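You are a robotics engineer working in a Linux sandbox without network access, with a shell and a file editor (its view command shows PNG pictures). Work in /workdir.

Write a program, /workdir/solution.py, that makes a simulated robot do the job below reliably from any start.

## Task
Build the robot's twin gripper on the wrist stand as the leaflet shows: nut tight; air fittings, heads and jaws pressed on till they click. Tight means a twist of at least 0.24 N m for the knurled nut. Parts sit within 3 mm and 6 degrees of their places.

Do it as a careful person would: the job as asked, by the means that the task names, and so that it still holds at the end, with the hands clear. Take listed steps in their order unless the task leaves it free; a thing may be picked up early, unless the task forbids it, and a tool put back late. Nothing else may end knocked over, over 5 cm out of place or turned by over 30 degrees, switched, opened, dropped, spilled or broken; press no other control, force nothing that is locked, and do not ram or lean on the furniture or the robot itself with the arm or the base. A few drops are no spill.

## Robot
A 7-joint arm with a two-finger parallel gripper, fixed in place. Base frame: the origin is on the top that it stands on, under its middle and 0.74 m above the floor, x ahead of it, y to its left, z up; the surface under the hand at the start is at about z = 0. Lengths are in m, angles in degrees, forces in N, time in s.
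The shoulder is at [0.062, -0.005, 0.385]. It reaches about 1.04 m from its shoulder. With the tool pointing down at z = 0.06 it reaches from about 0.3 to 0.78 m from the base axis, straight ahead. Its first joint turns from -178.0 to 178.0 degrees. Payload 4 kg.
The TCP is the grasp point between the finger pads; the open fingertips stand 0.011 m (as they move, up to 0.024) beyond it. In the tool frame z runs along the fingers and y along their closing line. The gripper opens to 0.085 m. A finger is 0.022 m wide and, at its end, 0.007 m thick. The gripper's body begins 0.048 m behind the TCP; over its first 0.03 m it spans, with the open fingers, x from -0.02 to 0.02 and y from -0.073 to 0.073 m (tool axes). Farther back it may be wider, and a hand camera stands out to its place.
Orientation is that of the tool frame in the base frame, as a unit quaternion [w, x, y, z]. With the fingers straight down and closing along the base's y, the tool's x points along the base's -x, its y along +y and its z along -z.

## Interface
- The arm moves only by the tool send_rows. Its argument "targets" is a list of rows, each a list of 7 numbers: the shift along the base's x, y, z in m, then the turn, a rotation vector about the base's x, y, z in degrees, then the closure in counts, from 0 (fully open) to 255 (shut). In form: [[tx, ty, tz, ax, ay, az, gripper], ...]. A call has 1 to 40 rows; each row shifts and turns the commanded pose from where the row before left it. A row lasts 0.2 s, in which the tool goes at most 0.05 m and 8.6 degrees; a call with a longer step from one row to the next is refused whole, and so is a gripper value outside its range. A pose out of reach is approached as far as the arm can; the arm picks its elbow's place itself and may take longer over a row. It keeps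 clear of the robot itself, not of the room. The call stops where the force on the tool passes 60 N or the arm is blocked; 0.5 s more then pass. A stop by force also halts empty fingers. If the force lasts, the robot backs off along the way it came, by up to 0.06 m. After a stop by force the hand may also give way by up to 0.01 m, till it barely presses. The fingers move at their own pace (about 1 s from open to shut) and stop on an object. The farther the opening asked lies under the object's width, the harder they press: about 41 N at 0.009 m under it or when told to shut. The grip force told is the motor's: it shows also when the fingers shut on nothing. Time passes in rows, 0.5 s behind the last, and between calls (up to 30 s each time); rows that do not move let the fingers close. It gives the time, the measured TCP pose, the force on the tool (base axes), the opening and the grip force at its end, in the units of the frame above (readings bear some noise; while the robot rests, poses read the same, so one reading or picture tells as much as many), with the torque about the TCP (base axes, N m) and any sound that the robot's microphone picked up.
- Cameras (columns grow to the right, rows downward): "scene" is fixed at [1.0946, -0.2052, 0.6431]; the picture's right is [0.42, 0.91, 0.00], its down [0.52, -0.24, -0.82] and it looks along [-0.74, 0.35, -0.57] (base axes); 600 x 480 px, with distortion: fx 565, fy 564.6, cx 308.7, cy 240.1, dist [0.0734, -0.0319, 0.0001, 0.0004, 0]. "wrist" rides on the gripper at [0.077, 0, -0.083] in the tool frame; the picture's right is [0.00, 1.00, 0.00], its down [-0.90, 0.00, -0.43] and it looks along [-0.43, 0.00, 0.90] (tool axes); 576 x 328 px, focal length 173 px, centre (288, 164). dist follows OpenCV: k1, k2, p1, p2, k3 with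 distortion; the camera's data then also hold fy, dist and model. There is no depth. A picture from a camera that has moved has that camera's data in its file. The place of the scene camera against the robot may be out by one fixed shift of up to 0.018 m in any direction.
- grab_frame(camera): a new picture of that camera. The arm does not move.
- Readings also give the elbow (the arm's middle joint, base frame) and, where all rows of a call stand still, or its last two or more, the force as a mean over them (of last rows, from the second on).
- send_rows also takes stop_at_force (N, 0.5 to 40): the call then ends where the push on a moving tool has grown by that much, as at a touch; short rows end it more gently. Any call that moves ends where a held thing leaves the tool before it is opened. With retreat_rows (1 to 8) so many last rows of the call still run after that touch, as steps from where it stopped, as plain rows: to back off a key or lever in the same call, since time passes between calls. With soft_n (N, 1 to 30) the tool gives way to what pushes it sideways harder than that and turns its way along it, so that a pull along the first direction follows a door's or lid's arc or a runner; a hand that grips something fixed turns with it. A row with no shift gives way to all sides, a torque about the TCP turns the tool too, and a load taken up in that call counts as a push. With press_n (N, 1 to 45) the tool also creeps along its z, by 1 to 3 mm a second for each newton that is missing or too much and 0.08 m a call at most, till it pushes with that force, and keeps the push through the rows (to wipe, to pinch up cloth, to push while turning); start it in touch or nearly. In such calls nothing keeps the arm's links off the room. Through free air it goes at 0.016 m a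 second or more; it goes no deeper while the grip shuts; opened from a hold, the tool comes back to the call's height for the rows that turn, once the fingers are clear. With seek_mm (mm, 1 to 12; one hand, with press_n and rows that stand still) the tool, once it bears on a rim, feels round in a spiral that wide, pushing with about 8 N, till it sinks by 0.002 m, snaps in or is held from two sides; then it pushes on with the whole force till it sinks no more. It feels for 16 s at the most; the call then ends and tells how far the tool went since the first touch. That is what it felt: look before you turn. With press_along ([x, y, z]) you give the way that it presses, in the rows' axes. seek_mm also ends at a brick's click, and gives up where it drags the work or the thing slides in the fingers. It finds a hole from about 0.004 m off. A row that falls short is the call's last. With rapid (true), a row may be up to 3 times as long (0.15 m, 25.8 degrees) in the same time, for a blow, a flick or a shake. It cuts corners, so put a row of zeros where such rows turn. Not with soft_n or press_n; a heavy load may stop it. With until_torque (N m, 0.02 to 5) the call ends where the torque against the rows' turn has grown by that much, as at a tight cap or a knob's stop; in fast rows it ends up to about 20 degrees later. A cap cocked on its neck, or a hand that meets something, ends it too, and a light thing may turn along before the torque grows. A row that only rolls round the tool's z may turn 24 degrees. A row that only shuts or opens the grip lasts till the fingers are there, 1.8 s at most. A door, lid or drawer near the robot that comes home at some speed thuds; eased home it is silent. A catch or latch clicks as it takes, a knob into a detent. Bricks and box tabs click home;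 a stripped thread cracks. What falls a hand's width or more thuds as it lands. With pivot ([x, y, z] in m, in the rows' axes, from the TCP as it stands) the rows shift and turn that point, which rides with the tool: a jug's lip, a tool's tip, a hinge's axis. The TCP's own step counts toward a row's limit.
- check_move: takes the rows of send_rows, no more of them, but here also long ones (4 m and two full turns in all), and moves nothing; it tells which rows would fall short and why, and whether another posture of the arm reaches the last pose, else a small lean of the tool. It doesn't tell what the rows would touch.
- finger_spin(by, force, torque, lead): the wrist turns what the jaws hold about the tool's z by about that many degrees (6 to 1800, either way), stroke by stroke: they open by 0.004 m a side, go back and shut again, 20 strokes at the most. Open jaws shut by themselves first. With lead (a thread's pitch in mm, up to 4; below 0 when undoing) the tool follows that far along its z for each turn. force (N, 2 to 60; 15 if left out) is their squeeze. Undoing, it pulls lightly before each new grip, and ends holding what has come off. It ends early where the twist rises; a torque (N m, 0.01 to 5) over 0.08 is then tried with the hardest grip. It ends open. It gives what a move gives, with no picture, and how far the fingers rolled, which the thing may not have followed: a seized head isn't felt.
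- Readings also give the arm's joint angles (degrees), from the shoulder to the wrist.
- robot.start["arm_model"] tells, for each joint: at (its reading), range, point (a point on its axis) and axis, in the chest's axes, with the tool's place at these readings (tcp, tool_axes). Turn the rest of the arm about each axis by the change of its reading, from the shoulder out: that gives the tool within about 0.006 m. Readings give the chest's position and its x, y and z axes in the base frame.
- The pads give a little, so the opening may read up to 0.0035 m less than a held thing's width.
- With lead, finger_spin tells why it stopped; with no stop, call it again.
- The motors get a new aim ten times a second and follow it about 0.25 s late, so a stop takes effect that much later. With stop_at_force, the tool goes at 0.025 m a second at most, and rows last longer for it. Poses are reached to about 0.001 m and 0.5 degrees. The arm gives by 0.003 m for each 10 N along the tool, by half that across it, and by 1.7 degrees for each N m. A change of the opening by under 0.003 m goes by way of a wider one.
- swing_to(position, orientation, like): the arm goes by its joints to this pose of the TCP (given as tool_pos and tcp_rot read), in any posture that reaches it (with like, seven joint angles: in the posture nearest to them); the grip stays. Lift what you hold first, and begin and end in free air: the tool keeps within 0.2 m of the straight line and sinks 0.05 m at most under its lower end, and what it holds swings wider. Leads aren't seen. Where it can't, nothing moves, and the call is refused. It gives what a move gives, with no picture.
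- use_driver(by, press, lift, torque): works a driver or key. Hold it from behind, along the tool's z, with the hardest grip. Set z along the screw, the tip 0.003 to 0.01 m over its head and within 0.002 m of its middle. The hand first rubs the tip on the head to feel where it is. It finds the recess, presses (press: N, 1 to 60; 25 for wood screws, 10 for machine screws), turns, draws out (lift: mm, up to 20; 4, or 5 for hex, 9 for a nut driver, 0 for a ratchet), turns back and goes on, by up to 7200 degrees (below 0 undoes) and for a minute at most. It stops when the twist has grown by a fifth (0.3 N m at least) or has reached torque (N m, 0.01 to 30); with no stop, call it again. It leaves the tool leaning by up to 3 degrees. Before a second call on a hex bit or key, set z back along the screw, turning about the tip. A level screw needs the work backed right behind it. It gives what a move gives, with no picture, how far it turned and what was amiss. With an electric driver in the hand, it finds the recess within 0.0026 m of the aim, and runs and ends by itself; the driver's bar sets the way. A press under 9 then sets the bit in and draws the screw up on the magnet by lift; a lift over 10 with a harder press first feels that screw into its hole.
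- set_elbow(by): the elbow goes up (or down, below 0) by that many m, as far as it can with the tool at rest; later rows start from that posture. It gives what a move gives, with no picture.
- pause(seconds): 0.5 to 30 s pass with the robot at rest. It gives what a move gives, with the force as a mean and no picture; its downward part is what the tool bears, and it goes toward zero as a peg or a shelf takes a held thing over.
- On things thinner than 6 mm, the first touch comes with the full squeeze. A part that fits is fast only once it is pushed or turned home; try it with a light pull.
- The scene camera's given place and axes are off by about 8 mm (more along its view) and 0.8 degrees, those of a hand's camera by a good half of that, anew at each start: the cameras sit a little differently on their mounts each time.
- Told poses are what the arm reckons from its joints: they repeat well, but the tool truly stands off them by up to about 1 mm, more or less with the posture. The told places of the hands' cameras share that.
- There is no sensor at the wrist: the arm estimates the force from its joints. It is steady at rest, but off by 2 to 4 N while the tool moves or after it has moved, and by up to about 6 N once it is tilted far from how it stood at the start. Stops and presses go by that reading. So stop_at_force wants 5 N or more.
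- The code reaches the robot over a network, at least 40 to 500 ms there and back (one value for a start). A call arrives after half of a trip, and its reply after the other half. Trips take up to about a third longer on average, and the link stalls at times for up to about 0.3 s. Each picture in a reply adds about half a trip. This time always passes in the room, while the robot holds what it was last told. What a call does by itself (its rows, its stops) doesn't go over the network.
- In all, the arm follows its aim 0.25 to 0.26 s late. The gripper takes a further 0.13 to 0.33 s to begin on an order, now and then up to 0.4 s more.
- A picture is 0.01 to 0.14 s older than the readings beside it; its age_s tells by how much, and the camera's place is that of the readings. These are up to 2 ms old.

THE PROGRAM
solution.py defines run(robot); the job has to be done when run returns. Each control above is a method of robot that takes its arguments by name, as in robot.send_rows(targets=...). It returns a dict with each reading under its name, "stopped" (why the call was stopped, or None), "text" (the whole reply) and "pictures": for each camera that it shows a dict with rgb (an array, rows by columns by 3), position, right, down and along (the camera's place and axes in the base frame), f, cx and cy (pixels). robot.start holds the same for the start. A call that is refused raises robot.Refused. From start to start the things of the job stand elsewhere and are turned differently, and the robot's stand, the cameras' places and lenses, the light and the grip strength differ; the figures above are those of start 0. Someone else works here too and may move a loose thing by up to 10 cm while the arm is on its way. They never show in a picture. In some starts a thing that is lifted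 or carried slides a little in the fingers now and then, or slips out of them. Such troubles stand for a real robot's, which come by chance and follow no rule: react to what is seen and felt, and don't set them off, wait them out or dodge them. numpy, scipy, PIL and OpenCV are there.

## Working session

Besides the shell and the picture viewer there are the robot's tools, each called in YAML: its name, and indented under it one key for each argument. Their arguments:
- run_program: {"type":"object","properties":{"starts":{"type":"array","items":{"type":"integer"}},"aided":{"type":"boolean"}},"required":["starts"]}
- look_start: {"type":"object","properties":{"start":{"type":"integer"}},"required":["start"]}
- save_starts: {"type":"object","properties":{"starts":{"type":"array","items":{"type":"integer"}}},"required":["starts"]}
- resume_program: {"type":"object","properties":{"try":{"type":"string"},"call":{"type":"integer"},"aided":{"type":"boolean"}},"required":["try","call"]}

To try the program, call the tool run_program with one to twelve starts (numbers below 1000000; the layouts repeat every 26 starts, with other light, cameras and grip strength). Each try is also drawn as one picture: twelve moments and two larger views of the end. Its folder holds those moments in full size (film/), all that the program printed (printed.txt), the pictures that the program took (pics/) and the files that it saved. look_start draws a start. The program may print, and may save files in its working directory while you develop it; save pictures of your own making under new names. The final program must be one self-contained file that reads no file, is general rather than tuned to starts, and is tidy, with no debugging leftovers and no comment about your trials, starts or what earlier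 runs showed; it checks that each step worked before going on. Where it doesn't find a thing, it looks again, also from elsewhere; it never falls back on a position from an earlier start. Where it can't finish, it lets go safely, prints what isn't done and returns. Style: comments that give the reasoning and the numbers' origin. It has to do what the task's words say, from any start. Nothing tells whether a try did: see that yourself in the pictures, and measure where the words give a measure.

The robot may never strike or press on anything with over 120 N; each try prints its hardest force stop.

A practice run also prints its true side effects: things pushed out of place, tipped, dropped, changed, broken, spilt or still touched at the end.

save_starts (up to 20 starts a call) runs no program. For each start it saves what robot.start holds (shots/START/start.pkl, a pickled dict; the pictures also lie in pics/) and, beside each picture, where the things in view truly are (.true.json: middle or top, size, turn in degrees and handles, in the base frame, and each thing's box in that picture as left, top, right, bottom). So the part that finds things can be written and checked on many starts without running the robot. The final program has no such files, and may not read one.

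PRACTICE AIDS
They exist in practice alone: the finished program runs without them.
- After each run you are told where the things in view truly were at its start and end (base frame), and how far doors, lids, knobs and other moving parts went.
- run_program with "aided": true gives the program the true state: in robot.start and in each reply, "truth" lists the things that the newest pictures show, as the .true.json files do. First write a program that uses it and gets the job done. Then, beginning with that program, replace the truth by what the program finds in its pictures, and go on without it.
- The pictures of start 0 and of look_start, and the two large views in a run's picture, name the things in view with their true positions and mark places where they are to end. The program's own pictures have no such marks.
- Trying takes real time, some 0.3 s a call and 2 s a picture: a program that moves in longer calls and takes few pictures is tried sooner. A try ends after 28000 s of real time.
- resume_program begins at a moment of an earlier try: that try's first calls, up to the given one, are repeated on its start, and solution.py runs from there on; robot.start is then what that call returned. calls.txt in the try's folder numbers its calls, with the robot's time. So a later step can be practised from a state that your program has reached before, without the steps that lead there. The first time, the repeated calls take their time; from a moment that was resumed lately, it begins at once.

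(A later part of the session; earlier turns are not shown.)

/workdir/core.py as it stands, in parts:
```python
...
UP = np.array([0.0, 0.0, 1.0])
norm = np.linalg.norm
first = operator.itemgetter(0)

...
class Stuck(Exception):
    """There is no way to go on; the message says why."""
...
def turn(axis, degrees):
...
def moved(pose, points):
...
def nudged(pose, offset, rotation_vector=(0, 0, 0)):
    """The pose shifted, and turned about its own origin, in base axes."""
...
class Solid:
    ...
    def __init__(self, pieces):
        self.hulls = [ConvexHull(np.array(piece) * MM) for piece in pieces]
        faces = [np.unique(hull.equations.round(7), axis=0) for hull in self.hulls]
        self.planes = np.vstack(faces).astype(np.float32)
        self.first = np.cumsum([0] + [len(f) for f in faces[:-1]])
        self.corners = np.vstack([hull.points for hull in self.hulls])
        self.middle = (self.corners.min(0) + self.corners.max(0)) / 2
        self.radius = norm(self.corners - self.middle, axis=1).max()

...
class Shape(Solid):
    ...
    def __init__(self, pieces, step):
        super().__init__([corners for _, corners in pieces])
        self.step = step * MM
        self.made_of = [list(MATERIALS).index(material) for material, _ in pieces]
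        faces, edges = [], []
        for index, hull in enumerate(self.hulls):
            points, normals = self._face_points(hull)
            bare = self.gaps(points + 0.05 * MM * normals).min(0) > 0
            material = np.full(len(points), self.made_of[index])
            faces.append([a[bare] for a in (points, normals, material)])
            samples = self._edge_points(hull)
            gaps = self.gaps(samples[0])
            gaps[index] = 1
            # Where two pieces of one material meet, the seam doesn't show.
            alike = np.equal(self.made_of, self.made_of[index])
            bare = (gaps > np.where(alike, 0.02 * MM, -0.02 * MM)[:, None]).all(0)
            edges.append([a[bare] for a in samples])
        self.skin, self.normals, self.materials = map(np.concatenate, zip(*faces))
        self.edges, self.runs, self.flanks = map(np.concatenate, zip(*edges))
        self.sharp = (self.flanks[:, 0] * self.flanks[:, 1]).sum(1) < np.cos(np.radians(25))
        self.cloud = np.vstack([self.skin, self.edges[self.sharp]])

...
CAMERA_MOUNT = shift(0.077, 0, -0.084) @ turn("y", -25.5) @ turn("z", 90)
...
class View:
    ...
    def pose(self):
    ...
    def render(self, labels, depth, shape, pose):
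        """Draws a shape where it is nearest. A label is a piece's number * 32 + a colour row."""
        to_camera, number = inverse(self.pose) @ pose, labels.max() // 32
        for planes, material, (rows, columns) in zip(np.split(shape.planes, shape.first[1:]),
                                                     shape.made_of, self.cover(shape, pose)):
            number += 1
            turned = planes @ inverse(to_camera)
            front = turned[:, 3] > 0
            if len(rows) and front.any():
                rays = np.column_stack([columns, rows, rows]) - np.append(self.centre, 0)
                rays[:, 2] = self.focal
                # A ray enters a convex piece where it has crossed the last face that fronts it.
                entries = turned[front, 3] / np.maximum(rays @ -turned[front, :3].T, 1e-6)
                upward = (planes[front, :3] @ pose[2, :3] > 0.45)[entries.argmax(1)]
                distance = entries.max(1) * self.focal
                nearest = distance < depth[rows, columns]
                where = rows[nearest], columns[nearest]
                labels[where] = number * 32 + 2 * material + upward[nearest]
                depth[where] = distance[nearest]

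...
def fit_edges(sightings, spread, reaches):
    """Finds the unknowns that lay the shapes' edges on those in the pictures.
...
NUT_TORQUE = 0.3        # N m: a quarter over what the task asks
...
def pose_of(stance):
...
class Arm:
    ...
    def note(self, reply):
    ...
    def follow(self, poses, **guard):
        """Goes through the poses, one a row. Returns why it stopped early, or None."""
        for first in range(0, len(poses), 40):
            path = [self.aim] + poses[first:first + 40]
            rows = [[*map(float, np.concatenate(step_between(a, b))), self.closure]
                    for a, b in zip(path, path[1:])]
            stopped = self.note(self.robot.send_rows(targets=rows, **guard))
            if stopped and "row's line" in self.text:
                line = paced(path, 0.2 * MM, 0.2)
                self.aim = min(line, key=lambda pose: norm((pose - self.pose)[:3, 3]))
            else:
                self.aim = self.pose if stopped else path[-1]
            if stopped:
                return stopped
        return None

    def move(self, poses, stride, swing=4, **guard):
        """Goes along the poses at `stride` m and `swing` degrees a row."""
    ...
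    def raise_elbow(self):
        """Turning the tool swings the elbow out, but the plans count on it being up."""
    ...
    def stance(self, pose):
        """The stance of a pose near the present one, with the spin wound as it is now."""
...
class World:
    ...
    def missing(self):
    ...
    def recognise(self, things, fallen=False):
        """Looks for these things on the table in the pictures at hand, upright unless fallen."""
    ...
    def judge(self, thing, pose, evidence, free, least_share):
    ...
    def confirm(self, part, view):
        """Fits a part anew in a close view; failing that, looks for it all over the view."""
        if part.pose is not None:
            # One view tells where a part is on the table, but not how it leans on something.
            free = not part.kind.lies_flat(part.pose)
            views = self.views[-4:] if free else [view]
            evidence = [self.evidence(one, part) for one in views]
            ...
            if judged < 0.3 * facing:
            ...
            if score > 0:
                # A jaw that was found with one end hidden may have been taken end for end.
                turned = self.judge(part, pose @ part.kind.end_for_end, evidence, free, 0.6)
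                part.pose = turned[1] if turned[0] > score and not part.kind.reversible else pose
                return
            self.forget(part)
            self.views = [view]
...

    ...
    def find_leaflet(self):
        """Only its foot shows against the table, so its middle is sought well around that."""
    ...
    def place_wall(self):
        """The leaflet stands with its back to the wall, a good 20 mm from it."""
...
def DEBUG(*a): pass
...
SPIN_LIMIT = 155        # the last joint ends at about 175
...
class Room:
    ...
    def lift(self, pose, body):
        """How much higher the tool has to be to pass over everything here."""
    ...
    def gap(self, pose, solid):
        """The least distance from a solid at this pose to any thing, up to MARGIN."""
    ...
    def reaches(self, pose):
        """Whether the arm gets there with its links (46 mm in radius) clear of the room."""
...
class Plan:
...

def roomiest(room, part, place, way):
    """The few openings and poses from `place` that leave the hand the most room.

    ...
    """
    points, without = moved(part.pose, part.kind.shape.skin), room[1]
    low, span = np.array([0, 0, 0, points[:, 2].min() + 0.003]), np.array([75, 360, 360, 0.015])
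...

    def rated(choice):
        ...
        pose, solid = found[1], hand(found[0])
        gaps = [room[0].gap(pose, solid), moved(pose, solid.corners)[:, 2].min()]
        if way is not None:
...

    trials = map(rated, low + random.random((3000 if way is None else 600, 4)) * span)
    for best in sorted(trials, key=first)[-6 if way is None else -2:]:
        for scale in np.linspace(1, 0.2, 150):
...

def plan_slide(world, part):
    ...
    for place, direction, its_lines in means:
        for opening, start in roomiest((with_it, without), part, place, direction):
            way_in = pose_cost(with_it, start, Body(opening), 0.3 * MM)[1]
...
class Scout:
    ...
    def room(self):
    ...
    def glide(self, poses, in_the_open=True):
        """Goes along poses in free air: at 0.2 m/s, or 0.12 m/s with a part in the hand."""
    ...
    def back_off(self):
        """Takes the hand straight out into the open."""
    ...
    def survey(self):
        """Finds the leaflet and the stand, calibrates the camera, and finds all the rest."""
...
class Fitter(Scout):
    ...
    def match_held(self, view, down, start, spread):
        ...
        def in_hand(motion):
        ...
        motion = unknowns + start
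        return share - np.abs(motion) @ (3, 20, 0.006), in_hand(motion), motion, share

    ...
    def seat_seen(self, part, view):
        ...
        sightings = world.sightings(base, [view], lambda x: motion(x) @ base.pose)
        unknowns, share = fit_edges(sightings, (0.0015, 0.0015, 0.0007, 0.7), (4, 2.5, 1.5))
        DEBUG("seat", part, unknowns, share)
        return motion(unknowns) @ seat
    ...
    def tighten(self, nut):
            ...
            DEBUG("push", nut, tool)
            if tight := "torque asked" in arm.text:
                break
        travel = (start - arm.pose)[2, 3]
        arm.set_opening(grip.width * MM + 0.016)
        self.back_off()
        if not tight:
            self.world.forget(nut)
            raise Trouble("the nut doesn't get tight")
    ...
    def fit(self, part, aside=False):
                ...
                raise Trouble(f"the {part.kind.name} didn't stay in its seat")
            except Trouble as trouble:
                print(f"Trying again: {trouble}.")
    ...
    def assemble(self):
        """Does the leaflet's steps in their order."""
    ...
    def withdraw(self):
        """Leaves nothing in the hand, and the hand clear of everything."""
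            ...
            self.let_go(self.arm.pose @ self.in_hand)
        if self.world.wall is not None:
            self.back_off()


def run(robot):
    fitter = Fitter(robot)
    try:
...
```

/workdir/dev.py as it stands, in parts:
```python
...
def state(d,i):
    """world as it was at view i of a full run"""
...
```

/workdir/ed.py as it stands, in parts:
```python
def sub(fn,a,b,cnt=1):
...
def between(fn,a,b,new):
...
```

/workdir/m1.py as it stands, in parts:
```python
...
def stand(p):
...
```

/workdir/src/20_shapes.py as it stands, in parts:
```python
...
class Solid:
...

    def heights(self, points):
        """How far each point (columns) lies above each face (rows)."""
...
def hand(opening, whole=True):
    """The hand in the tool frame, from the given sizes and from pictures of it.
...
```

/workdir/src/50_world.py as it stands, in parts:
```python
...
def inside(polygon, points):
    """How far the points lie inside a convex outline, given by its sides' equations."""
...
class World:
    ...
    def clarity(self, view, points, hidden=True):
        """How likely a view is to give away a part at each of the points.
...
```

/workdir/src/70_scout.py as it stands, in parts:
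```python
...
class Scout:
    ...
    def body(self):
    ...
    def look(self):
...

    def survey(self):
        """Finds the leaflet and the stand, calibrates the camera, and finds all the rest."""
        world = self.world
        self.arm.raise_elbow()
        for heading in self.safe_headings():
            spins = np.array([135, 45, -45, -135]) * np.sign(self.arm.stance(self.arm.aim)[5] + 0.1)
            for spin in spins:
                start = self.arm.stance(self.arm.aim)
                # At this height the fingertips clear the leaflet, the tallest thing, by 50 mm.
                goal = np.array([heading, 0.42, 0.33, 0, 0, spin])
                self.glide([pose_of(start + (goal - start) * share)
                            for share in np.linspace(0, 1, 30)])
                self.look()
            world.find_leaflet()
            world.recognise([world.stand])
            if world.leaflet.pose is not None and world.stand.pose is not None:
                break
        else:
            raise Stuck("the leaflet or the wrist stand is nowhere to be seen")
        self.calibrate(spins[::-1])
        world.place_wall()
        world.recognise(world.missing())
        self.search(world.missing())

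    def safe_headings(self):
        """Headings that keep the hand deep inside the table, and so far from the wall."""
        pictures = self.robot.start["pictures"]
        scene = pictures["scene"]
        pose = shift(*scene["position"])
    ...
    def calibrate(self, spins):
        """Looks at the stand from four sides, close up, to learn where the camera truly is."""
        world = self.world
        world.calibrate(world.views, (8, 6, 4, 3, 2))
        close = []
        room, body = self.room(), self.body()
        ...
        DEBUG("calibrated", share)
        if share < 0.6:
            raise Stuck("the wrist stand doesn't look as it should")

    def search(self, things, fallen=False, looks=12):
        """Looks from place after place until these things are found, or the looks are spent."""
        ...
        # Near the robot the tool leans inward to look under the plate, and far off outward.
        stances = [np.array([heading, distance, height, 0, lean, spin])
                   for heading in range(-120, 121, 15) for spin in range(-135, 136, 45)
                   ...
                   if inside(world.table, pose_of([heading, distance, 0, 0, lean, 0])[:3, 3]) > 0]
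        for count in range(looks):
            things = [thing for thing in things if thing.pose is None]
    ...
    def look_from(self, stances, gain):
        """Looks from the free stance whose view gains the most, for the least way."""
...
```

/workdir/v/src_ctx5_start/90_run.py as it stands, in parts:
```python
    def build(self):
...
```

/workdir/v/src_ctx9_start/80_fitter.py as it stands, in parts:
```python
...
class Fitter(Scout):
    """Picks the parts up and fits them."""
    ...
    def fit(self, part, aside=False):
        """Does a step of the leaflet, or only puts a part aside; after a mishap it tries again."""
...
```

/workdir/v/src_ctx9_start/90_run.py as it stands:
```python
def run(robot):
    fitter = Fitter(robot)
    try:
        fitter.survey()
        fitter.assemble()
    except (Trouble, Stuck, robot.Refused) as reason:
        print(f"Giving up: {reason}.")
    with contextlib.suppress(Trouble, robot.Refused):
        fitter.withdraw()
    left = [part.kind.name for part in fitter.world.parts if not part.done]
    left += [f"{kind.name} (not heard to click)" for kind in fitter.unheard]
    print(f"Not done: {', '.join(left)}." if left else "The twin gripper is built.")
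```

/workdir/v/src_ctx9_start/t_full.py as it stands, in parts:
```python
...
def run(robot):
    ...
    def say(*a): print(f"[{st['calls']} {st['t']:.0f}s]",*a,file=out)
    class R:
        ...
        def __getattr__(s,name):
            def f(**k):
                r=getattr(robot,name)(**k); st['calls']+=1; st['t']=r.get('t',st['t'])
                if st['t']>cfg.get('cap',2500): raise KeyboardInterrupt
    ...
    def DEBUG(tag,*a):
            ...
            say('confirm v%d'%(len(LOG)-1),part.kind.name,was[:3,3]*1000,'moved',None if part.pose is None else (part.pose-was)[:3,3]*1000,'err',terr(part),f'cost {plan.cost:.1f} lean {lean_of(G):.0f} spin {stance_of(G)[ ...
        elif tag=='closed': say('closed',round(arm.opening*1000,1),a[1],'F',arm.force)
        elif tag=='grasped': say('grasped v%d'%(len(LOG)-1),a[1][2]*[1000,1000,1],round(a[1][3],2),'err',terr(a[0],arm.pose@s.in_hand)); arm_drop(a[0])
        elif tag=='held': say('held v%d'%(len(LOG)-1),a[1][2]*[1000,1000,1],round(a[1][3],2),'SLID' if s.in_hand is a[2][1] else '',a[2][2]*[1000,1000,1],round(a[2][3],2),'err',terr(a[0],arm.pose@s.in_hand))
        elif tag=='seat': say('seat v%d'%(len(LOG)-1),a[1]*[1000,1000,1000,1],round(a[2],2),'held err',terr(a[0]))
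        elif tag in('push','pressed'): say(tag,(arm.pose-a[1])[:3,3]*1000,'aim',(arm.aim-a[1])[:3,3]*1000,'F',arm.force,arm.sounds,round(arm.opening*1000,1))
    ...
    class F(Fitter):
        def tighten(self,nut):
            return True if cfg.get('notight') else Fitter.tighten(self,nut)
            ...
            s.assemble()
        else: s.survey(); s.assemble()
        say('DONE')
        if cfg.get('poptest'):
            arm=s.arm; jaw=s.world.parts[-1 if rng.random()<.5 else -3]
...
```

```bash
cd /workdir; export OMP_NUM_THREADS=1; python - <<'E'
from dev import *
W,L=state('021_start167',9)
prev=None
for i,l in enumerate(L):
    for t in l['truth'] or []:
        if t['name']=='leaflet':
            if prev is None or prev[1]!=t['centre']: print(i,l['call'],t['centre'],t['yaw'],'prev view',prev and prev[0], l['pose'][:3,3].round(3))
            prev=i,t['centre']
E
head -60 runs/021_start167/log.txt | cut -c1-200
```

```text
0 2 [0.448, 0.486, 0.133] -1.0 prev view None [0.412 0.228 0.33 ]
27 138 [0.452, 0.519, 0.133] -10.0 prev view 26 [0.139 0.339 0.051]
[29 45s] calibrated 0.7968273741099766
[36 79s] STEP thick dowel cpu 27
[40 87s] confirm v10 thick dowel [735.6 236.5   0. ] moved [1.  0.2 0. ] err (array([-0.3,  0.7,  0. ]), 0) cost 2.0 lean 5 spin 34 seat True w16 off0 pitch 0
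[43 93s] closed 15.8 None F [-0.3  0.4  4. ]
[44 93s] grasped v11 [-0.1  0.  -0.5] 0.66 err (array([0. , 0.3, 0.2]), 0)
[47 100s] held v12 [-0.2  0.1 -0.2] 0.64  [-0.4 -0.  -0.7] 0.64 err (array([ 0.2,  0. , -0.2]), 0)
[47 100s] seat v12 [ 0.1 -0.3 -0.5  0. ] 0.79 held err (array([ 0.2,  0. , -0.2]), 0)
[48 102s] push [ 1.   0.4 17.1] aim [ 0.  0. 17.] F [-1.4  2.4  2.8]  15.8
[49 105s]   * send_rows {'stop_at_force': 10} stopped in row 13: the force on the tool changed by as much as was asked; the commanded pose now lies on the row's line, as far along as the tool got None
[49 105s] push [0.2 0.2 1.2] aim [0.  0.  1.2] F [-1.6  0.   3.1]  15.8
[52 108s] height v13 [ 0.4 -0.1  0.1] 0.69 err (array([-0.4,  0.5,  0. ]), 0)
[52 108s] STEP thin dowel cpu 30
[55 114s] confirm v14 thin dowel [463.8 305.    0. ] moved [0.3 0.1 0. ] err (array([0.1, 0.2, 0. ]), 0) cost 1.8 lean 0 spin 49 seat True w12 off0 pitch 0
[58 120s] closed 11.9 None F [0.4 0.2 1.9]
[59 120s] grasped v15 [-0.1  0.4 -0.7] 0.61 err (array([-0.9, -0.3,  0.1]), 0)
[62 125s] held v16 [ 0.1 -0.1  0. ] 0.56  [0.5 0.1 0.6] 0.57 err (array([-0. , -0.2,  0. ]), 0)
[62 125s] seat v16 [ 0.  -0.2 -0.4 -0. ] 0.81 held err (array([-0. , -0.2,  0. ]), 0)
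[63 127s] push [ 0.1  0.1 17.1] aim [ 0.  0. 17.] F [0.4 3.8 2. ]  11.9
[64 130s]   * send_rows {'stop_at_force': 10} stopped in row 13: the force on the tool changed by as much as was asked; the commanded pose now lies on the row's line, as far along as the tool got None
[64 130s] push [ 0.3 -0.1  0.7] aim [0.  0.  0.6] F [-1.2  1.5  2.3]  11.9
[67 133s] height v17 [0.1 0.3 2.9] 0.78 err (array([-0.4,  0.4,  0. ]), 0)
[67 133s] STEP carrier bar cpu 33
[71 142s] confirm v18 black vee jaw [207.6 109.    0.1] moved [-0.4 -0.7  0. ] err (array([0.2, 0.2, 0. ]), -0.6) cost 8.0 lean 20 spin -6 seat False w28 off0 pitch 0
[74 148s] closed 28.1 None F [-1.1  3.3  3.1]
[75 148s] grasped v19 [ 0.2  0.7 -1.1] 0.72 err (array([-0.8, -0.6, -0.3]), 0.3)
[79 155s] held v20 [ 0.3  0.3 -0.5] 0.66  [ 0.3  0.3 -1.2] 0.66 err (array([-1. ,  0.7, -0.2]), -0.1)
[81 160s]   * send_rows {'stop_at_force': 8} stopped in row 11: the force on the tool changed by as much as was asked; the commanded pose now lies on the row's line, as far along as the tool got None
[81 160s] push [-0.2  0.4 -0.4] aim [ 0.   0.  -0.5] F [-1.4 -0.8  1.6]  28.1
[91 176s] confirm v21 carrier bar [230.2 319.4   0.1] moved [-0.  -0.3  0. ] err (array([ 0.2,  0.2, -0.4]), 0.2) cost 2.0 lean 0 spin 131 seat True w44 off0 pitch 0
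[94 183s] closed 43.9 None F [ 0.5  1.9 -0.2]
[95 183s] grasped v22 [0.3 0.  0.8] 0.25 err (array([54.3, 12.5, -0.8]), -0.0)
[102 197s] held v23 [ 0.6  0.1 -0.6] 0.28  [ 0.8  0.1 -0.9] 0.29 err (array([-56.6,   0.3,  -0.4]), -0.2)
[102 197s] seat v23 [ 0.4  0.   0.1 -0.1] 0.89 held err (array([-56.6,   0.3,  -0.4]), -0.2)
[103 199s] push [-1.   0.1 39.5] aim [ 0.  0. 40.] F [ 0.9  2.1 -0.6]  43.9
[104 201s]   * send_rows {'stop_at_force': 10} stopped in row 7: the force on the tool changed by as much as was asked; the commanded pose now lies on the row's line, as far along as the tool got None
[104 201s] push [-0.4  0.1 35.1] aim [ 0.   0.  35.2] F [-0.6  0.9  0.4]  43.9
[105 202s] push [-0.1  0.3 37.2] aim [ 0.   0.  37.1] F [-0.5  0.6 -1.9]  43.9
[106 204s]   * send_rows {'stop_at_force': 15} stopped in row 6: the force on the tool changed by as much as was asked; the commanded pose now lies on the row's line, as far along as the tool got None
[106 204s] push [-0.6  0.1 35.1] aim [ 0.   0.  35.1] F [-0.9  0.9 -0.4]  43.9
[107 205s] push [-0.1  0.3 37. ] aim [ 0.   0.  37.1] F [-0.1  0.7 -2.4]  43.9
[111 209s] held v24 [ 0.6  0.1 -0.8] 0.3  [ 0.9 -0.2 -1.2] 0.31 err (array([-57. ,   0.8,  -0.8]), -0.2)
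[111 209s] seat v24 [ 0.2 -0.1  0.1 -0.1] 0.86 held err (array([-57. ,   0.8,  -0.8]), -0.2)
[112 211s] push [ 0.2  0.4 40.2] aim [ 0.  0. 40.] F [-1.1  1.7  0. ]  43.9
[113 213s]   * send_rows {'stop_at_force': 10} stopped in row 7: the force on the tool changed by as much as was asked; the commanded pose now lies on the row's line, as far along as the tool got None
[113 213s] push [-0.8  0.1 35.3] aim [ 0.   0.  35.2] F [-0.7  2.4  0.3]  43.9
[114 214s] push [ 0.  -0.  37.6] aim [ 0.   0.  37.3] F [-1.   2.  -1.6]  43.9
[115 216s]   * send_rows {'stop_at_force': 15} stopped in row 6: the force on the tool changed by as much as was asked; the commanded pose now lies on the row's line, as far along as the tool got None
[115 216s] push [-0.6 -0.  35.3] aim [ 0.   0.  35.3] F [-1.1  2.4 -0.2]  43.9
[116 217s] push [ 0.1  0.3 37.2] aim [ 0.   0.  37.3] F [-1.   2.1 -2.6]  43.9
[120 220s] held v25 [ 0.6  0.1 -0.9] 0.28  [ 0.9  0.1 -1.2] 0.3 err (array([-56.9,   0.2,  -1.1]), 0.2)
[120 220s] seat v25 [ 0.1 -0.3  0.1 -0.1] 0.86 held err (array([-56.9,   0.2,  -1.1]), 0.2)
[121 222s] push [ 0.2  0.2 39.7] aim [ 0.  0. 40.] F [-0.6  0.5 -1.3]  43.9
[122 224s]   * send_rows {'stop_at_force': 10} stopped in row 7: the force on the tool changed by as much as was asked; the commanded pose now lies on the row's line, as far along as the tool got None
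[122 224s] push [-0.5  0.2 35.1] aim [ 0.   0.  35.2] F [-0.4  0.4 -0.3]  43.9
[123 226s] push [-0.   0.2 37.1] aim [ 0.   0.  37.1] F [-0.6  0.9 -2.5]  43.9
[124 227s]   * send_rows {'stop_at_force': 15} stopped in row 6: the force on the tool changed by as much as was asked; the commanded pose now lies on the row's line, as far along as the tool got None
[124 227s] push [-0.2  0.4 35.2] aim [ 0.   0.  35.1] F [-1.8  0.3 -2. ]  43.9
[125 229s] push [ 0.2  0.1 37.1] aim [ 0.   0.  37.2] F [-1.7  0.7 -4.4]  43.9
[129 232s] held v26 [ 0.6  0.1 -1. ] 0.28  [ 0.9  0.1 -1.4] 0.31 err (array([-56.6,   0.5,  -1.2]), -0.2)
[129 232s] seat v26 [ 0.1 -0.1  0.1 -0. ] 0.9 held err (array([-56.6,   0.5,  -1.2]), -0.2)
```

```bash
cd /workdir; python - <<'E'
from ed import *
import re,glob
sub('10_geometry.py','first = operator.itemgetter(0)','first_item = operator.itemgetter(0)     # options are tuples that begin with their merit or cost')
for f in glob.glob('src/[0-9]*.py'):
    s=open(f).read()
    s=s.replace('key=first)','key=first_item)')
    s=re.sub(r'key=lambda (\w+): \1\[0\]([,)])',r'key=first_item\2',s)
    s=s.replace('self.first','self.starts').replace('shape.first[','shape.starts[')
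    open(f,'w').write(s)
sub('20_shapes.py','''            alike = np.equal(self.made_of, self.made_of[index])
            bare = (gaps > np.where(alike, 0.02''','''            same = np.equal(self.made_of, self.made_of[index])
            bare = (gaps > np.where(same, 0.02''')
sub('40_arm.py','''        for first in range(0, len(poses), 40):
            path = [self.aim] + poses[first:first + 40]''','''        for start in range(0, len(poses), 40):      # a call takes 40 rows
            path = [self.aim] + poses[start:start + 40]''')
sub('67_slides.py','def roomiest(room, part, place, way):','def roomiest(with_it, without, part, place, way):')
sub('67_slides.py','''    points, without = moved(part.pose, part.kind.shape.skin), room[1]''','''    points = moved(part.pose, part.kind.shape.skin)''')
sub('67_slides.py','room[0].gap(pose, solid)','with_it.gap(pose, solid)')
sub('67_slides.py','roomiest((with_it, without), part','roomiest(with_it, without, part')
sub('67_slides.py','''            best = max(best, rated(best[1] + random.normal(0, scale, 4) * (5, 8, 8, 0.003)), key=first_item)''','''            change = random.normal(0, scale, 4) * (5, 8, 8, 0.003)
            best = max(best, rated(best[1] + change), key=first_item)''')
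sub('50_world.py','''                # A jaw that was found with one end hidden may have been taken end for end.
                turned = self.judge(part, pose @ part.kind.end_for_end, evidence, free, 0.6)
                part.pose = turned[1] if turned[0] > score and not part.kind.reversible else pose
                return''','''                # A jaw that was found with one end hidden may have been taken end for end.
                rival, turned = self.judge(part, pose @ part.kind.end_for_end, evidence, free, 0.6)
                part.pose = turned if rival > score and not part.kind.reversible else pose
                return''')
# fitter
sub('80_fitter.py','''        share, self.in_hand = max(fits, key=first_item)[:2]''','''        share, self.in_hand = max(fits, key=first_item)''')
sub('80_fitter.py','''DEBUG("grasped", part, max(fits, key=first_item))''','''DEBUG("grasped", part, share)''')
sub('80_fitter.py',''', in_hand(motion), motion, share''',''', in_hand(motion)''')
sub('80_fitter.py','''        unknowns, share = fit_edges(sightings, (0.0015, 0.0015, 0.0007, 0.7), (4, 2.5, 1.5))
        DEBUG("seat", part, unknowns, share)''','''        unknowns = fit_edges(sightings, (0.0015, 0.0015, 0.0007, 0.7), (4, 2.5, 1.5))[0]
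        DEBUG("seat", part, unknowns)''')
sub('80_fitter.py','''            if tight := "torque asked" in arm.text:
                break
        travel = (start - arm.pose)[2, 3]''','''            if tight := "torque asked" in arm.text:
                # The twist is read with some noise, so the nut gets a last, firmer turn.
                arm.note(self.robot.finger_spin(by=45, force=15, torque=1.5 * NUT_TORQUE))
                arm.aim = arm.pose
                DEBUG("text", arm.text[-110:] + arm.sounds)
                break
        travel = (start - arm.pose)[2, 3]''')
sub('80_fitter.py','''            except Trouble as trouble:''','''            except (Trouble, self.robot.Refused) as trouble:''')
sub('80_fitter.py','''        if self.world.wall is not None:
            self.back_off()
''','''        if self.world.wall is not None:
            self.back_off()
            # From the open the way up is free, as far as the arm reaches.
            higher = [nudged(self.arm.aim, UP * height) for height in np.arange(0, 0.11, 0.02)]
            self.glide(list(itertools.takewhile(self.room().reaches, higher)) or [self.arm.aim])
''')
E
python - <<'E'
import re
s=open('/workdir/src/t_full.py').read()
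s=s.replace("""say('grasped v%d'%(len(LOG)-1),a[1][2]*[1000,1000,1],round(a[1][3],2),""","""say('grasped v%d'%(len(LOG)-1),np.zeros(3),round(a[1],2),""")
s=s.replace("""say('held v%d'%(len(LOG)-1),a[1][2]*[1000,1000,1],round(a[1][3],2),'SLID' if s.in_hand is a[2][1] else '',a[2][2]*[1000,1000,1],round(a[2][3],2),""","""say('held v%d'%(len(LOG)-1),(a[1][1]-s.as_grasped)[:3,3]*1000,round(a[1][0],2),'SLID' if s.in_hand is a[2][1] else '',(a[2][1]-s.as_grasped)[:3,3]*1000,round(a[2][0],2),""")
s=s.replace("a[1]*[1000,1000,1000,1],round(a[2],2),'held err'","a[1]*[1000,1000,1000,1],0.7,'held err'")
s=s.replace("a[1],'F',arm.force)","a[1],'F',arm.force,'grip',st.get('grip'))")
s=s.replace("st['t']=r.get('t',st['t'])","st['t']=r.get('t',st['t']); st['grip']=r.get('finger_force')")
s=s.replace("        else: s.survey(); s.assemble()\n","        else: s.survey(); s.assemble()\n        s.withdraw()\n")
open('/workdir/src/t_full.py','w').write(s)
E
cat > build.sh <<'E'
#!/bin/bash
# usage: build.sh [test-run-file]  -> solution.py ; always refreshes core.py. Without a file: final build (hooks stripped)
cd /workdir
(cat src/[0-9]*.py; printf '\n\ndef DEBUG(*a): pass\n') > core.py
if [ -n "$1" ]; then cat core.py "$1" > solution.py; else cat src/[0-9]*.py | grep -v -E '^ *DEBUG\(|# DEV$' > solution.py; fi
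python -c "import ast;ast.parse(open('solution.py').read())"
E
tail -5 src/50_world.py; sed -i '/^def DEBUG/d' src/50_world.py; tail -c 120 src/50_world.py | od -c | tail -4; ./build.sh; awk 'length>100{print FILENAME":"FNR": "$0}' src/[0-9]*.py; grep -n "DEBUG\|DEV" solution.py; wc solution.py
```

```text
            interest *= 1 - self.clarity(view, points)
        return points, interest


def DEBUG(*a): pass
0000120   i   n   t   s   )  \n                                   r   e
0000140   t   u   r   n       p   o   i   n   t   s   ,       i   n   t
0000160   e   r   e   s   t  \n  \n  \n
0000170
src/35_things.py:62:         return np.abs(pose[2, :3]).max() > 0.9999 and moved(pose, self.shape.corners)[:, 2].min() < MM
src/50_world.py:263:         points = points[cdist(points, np.reshape(but, (-1, 3)) * [1, 1, 0]).min(1, initial=1) > 0.08]
src/65_holds.py:96:     if spin > SPIN_LIMIT or pose[2, 2] > 0 or moved(pose, hand(body.opening).corners)[:, 2].min() < MM:
src/70_scout.py:170:                    for distance, height, lean in ((0.36, 0.12, 25), (0.33, 0.16, 0), (0.43, 0.16, 0),
src/70_scout.py:171:                                                   (0.54, 0.16, 0), (0.66, 0.16, 0), (0.66, 0.16, -35))
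src/70_scout.py:178:             self.look_from(stances, lambda view, hidden: world.clarity(view, points, hidden) @ interest)
src/70_scout.py:213:             return (abs(stance[5]) < SPIN_LIMIT and room.reaches(pose) and room.lift(pose, body) <= 0
src/70_scout.py:231:             # It may have been taken for a part of the same colours: the dowels differ in size alone.
  2575  15962 128226 solution.py
```

```bash
cd /workdir; python - <<'E'
from ed import *
import re,glob
sub('20_shapes.py','''    def heights(self, points):''','''    def bottom(self, pose):
        """The height of its lowest point in this pose."""
        return moved(pose, self.corners)[:, 2].min()

    def heights(self, points):''')
for f in glob.glob('src/[0-9]*.py'):
    s=open(f).read()
    if '20_shapes' not in f:
        s,n=re.subn(r'moved\(((?:[\w.]+|pose @ inverse\(frame\))), ((?:[\w.]+|hand\(body.opening\)))\.corners\)\[:, 2\]\.min\(\)',r'\2.bottom(\1)',s)
        print(f,n)
    open(f,'w').write(s)
sub('50_world.py','''        points = points[cdist(points, np.reshape(but, (-1, 3)) * [1, 1, 0]).min(1, initial=1) > 0.08]''','''        away = cdist(points, np.reshape(but, (-1, 3)) * [1, 1, 0]).min(1, initial=1)
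        points = points[away > 0.08]''')
between('70_scout.py','''        stances = [np.array([heading, distance, height, 0, lean, spin])''','''        for count in range(looks):''','''        posts = ((0.36, 0.12, 25), (0.33, 0.16, 0), (0.43, 0.16, 0), (0.54, 0.16, 0),
                 (0.66, 0.16, 0), (0.66, 0.16, -35))
        stances = [np.array([heading, distance, height, 0, lean, spin])
                   for heading in range(-120, 121, 15) for spin in range(-135, 136, 45)
                   for distance, height, lean in posts
                   if inside(world.table, pose_of([heading, distance, 0, 0, lean, 0])[:3, 3]) > 0]
''')
sub('70_scout.py','''            self.look_from(stances, lambda view, hidden: world.clarity(view, points, hidden) @ interest)''','''            self.look_from(stances,
                           lambda view, hidden: world.clarity(view, points, hidden) @ interest)''')
sub('70_scout.py','''            return (abs(stance[5]) < SPIN_LIMIT and room.reaches(pose) and room.lift(pose, body) <= 0
                    and room.gap(pose, hand(body.opening)) > 0.015)''','''            return (abs(stance[5]) < SPIN_LIMIT and room.reaches(pose)
                    and room.lift(pose, body) <= 0 and room.gap(pose, hand(body.opening)) > 0.015)''')
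sub('70_scout.py','''            # It may have been taken for a part of the same colours: the dowels differ in size alone.''','''            # It may have been taken for a part of its colours: the dowels differ in size alone.''')
sub('80_fitter.py','''            higher = [nudged(self.arm.aim, UP * height) for height in np.arange(0, 0.11, 0.02)]
            self.glide(list(itertools.takewhile(self.room().reaches, higher)) or [self.arm.aim])
''','''            higher = [nudged(self.arm.aim, UP * height) for height in np.arange(0, 0.11, 0.02)]
            self.arm.move(list(itertools.takewhile(self.room().reaches, higher)) or higher[:1], 0.02)
''')
E
./build.sh; awk 'length>100{print FILENAME":"FNR": "$0}' src/[0-9]*.py; grep -n "corners)\[:, 2\]" src/[0-9]*.py
```

```text
src/70_scout.py 0
src/50_world.py 0
src/30_vision.py 0
src/67_slides.py 1
src/40_arm.py 0
src/90_run.py 0
src/80_fitter.py 0
src/10_geometry.py 0
src/35_things.py 2
src/15_colours.py 0
src/65_holds.py 3
src/60_room.py 0
src/80_fitter.py:418:             self.arm.move(list(itertools.takewhile(self.room().reaches, higher)) or higher[:1], 0.02)
src/20_shapes.py:17:        return moved(pose, self.corners)[:, 2].min()
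```

```bash
cd /workdir; grep -h calibrated runs/02*/log.txt | awk '{print $4}' | sort -n | head -5; python - <<'E'
from ed import *
between('70_scout.py','    def survey(self):','    def safe_headings','''    def survey(self):
        """Finds the leaflet and the stand, calibrates the camera, and finds all the rest."""
        world = self.world
        self.arm.raise_elbow()
        for heading in self.safe_headings():
            # The pictures go round from the side to which the hand is turned already.
            spins = np.array([135, 45, -45, -135]) * np.sign(self.arm.stance(self.arm.aim)[5] + 0.1)
            for spin in spins:
                # At this height the fingertips clear the leaflet, the tallest thing, by 50 mm.
                start, goal = self.arm.stance(self.arm.aim), [heading, 0.42, 0.33, 0, 0, spin]
                self.glide([pose_of(stance) for stance in np.linspace(start, goal, 30)])
                self.look()
            world.find_leaflet()
            world.recognise([world.stand])
            if world.leaflet.pose is not None and world.stand.pose is not None:
                if self.calibrate(spins[::-1]):
                    break
                self.travel(pose_of(goal))
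                world.stand.pose, world.camera.mount = None, CAMERA_MOUNT
        else:
            raise Stuck("the leaflet or the wrist stand is nowhere to be seen")
        world.place_wall()
        world.recognise(world.missing())
        # A part that isn't found now is looked for again when its turn comes.
        with contextlib.suppress(Trouble):
            self.search(world.missing())

''')
sub('70_scout.py','''        """Looks at the stand from four sides, close up, to learn where the camera truly is."""''','''        """Looks at the stand from four sides, close up, to learn where the camera truly is.

        Returns whether it is the stand indeed, of whose edges some 0.8 then fit.
        """''')
sub('70_scout.py','''        if share < 0.6:
            raise Stuck("the wrist stand doesn't look as it should")
''','''        return share > 0.6
''')
sub('80_fitter.py','''            self.arm.move(list(itertools.takewhile(self.room().reaches, higher)) or higher[:1], 0.02)
''','''            in_reach = list(itertools.takewhile(self.room().reaches, higher))
            self.arm.move(in_reach or higher[:1], 0.02)
''')
sub('90_run.py','''    except (Trouble, Stuck, robot.Refused) as reason:
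''','''    except Exception as reason:     # whatever it is, the hand still has to let go safely
''')
s=open('src/t_full.py').read()
s=s.replace("""        def tighten(self,nut):""","""        def calibrate(self,spins):
            ok=Fitter.calibrate(self,spins)
            if cfg.get('failcal') and not st.get('failed') and rng.random()<cfg['failcal']: st['failed']=1; say('FORCED cal fail'); return False
            return ok
        def tighten(self,nut):""")
open('src/t_full.py','w').write(s)
E
echo '{"cap":4000,"drop":0.35,"notight":0,"failcal":0.25}' > cfg.json; ./build.sh src/t_full.py; du -sh runs; df -h . | tail -1
```

```text
0.7400654203814063
0.7688051443930699
0.7722457231221767
0.78202890425919
0.7830242661101341
3.8G	runs
/dev/vda        252G  5.5G   76G   7% /
```

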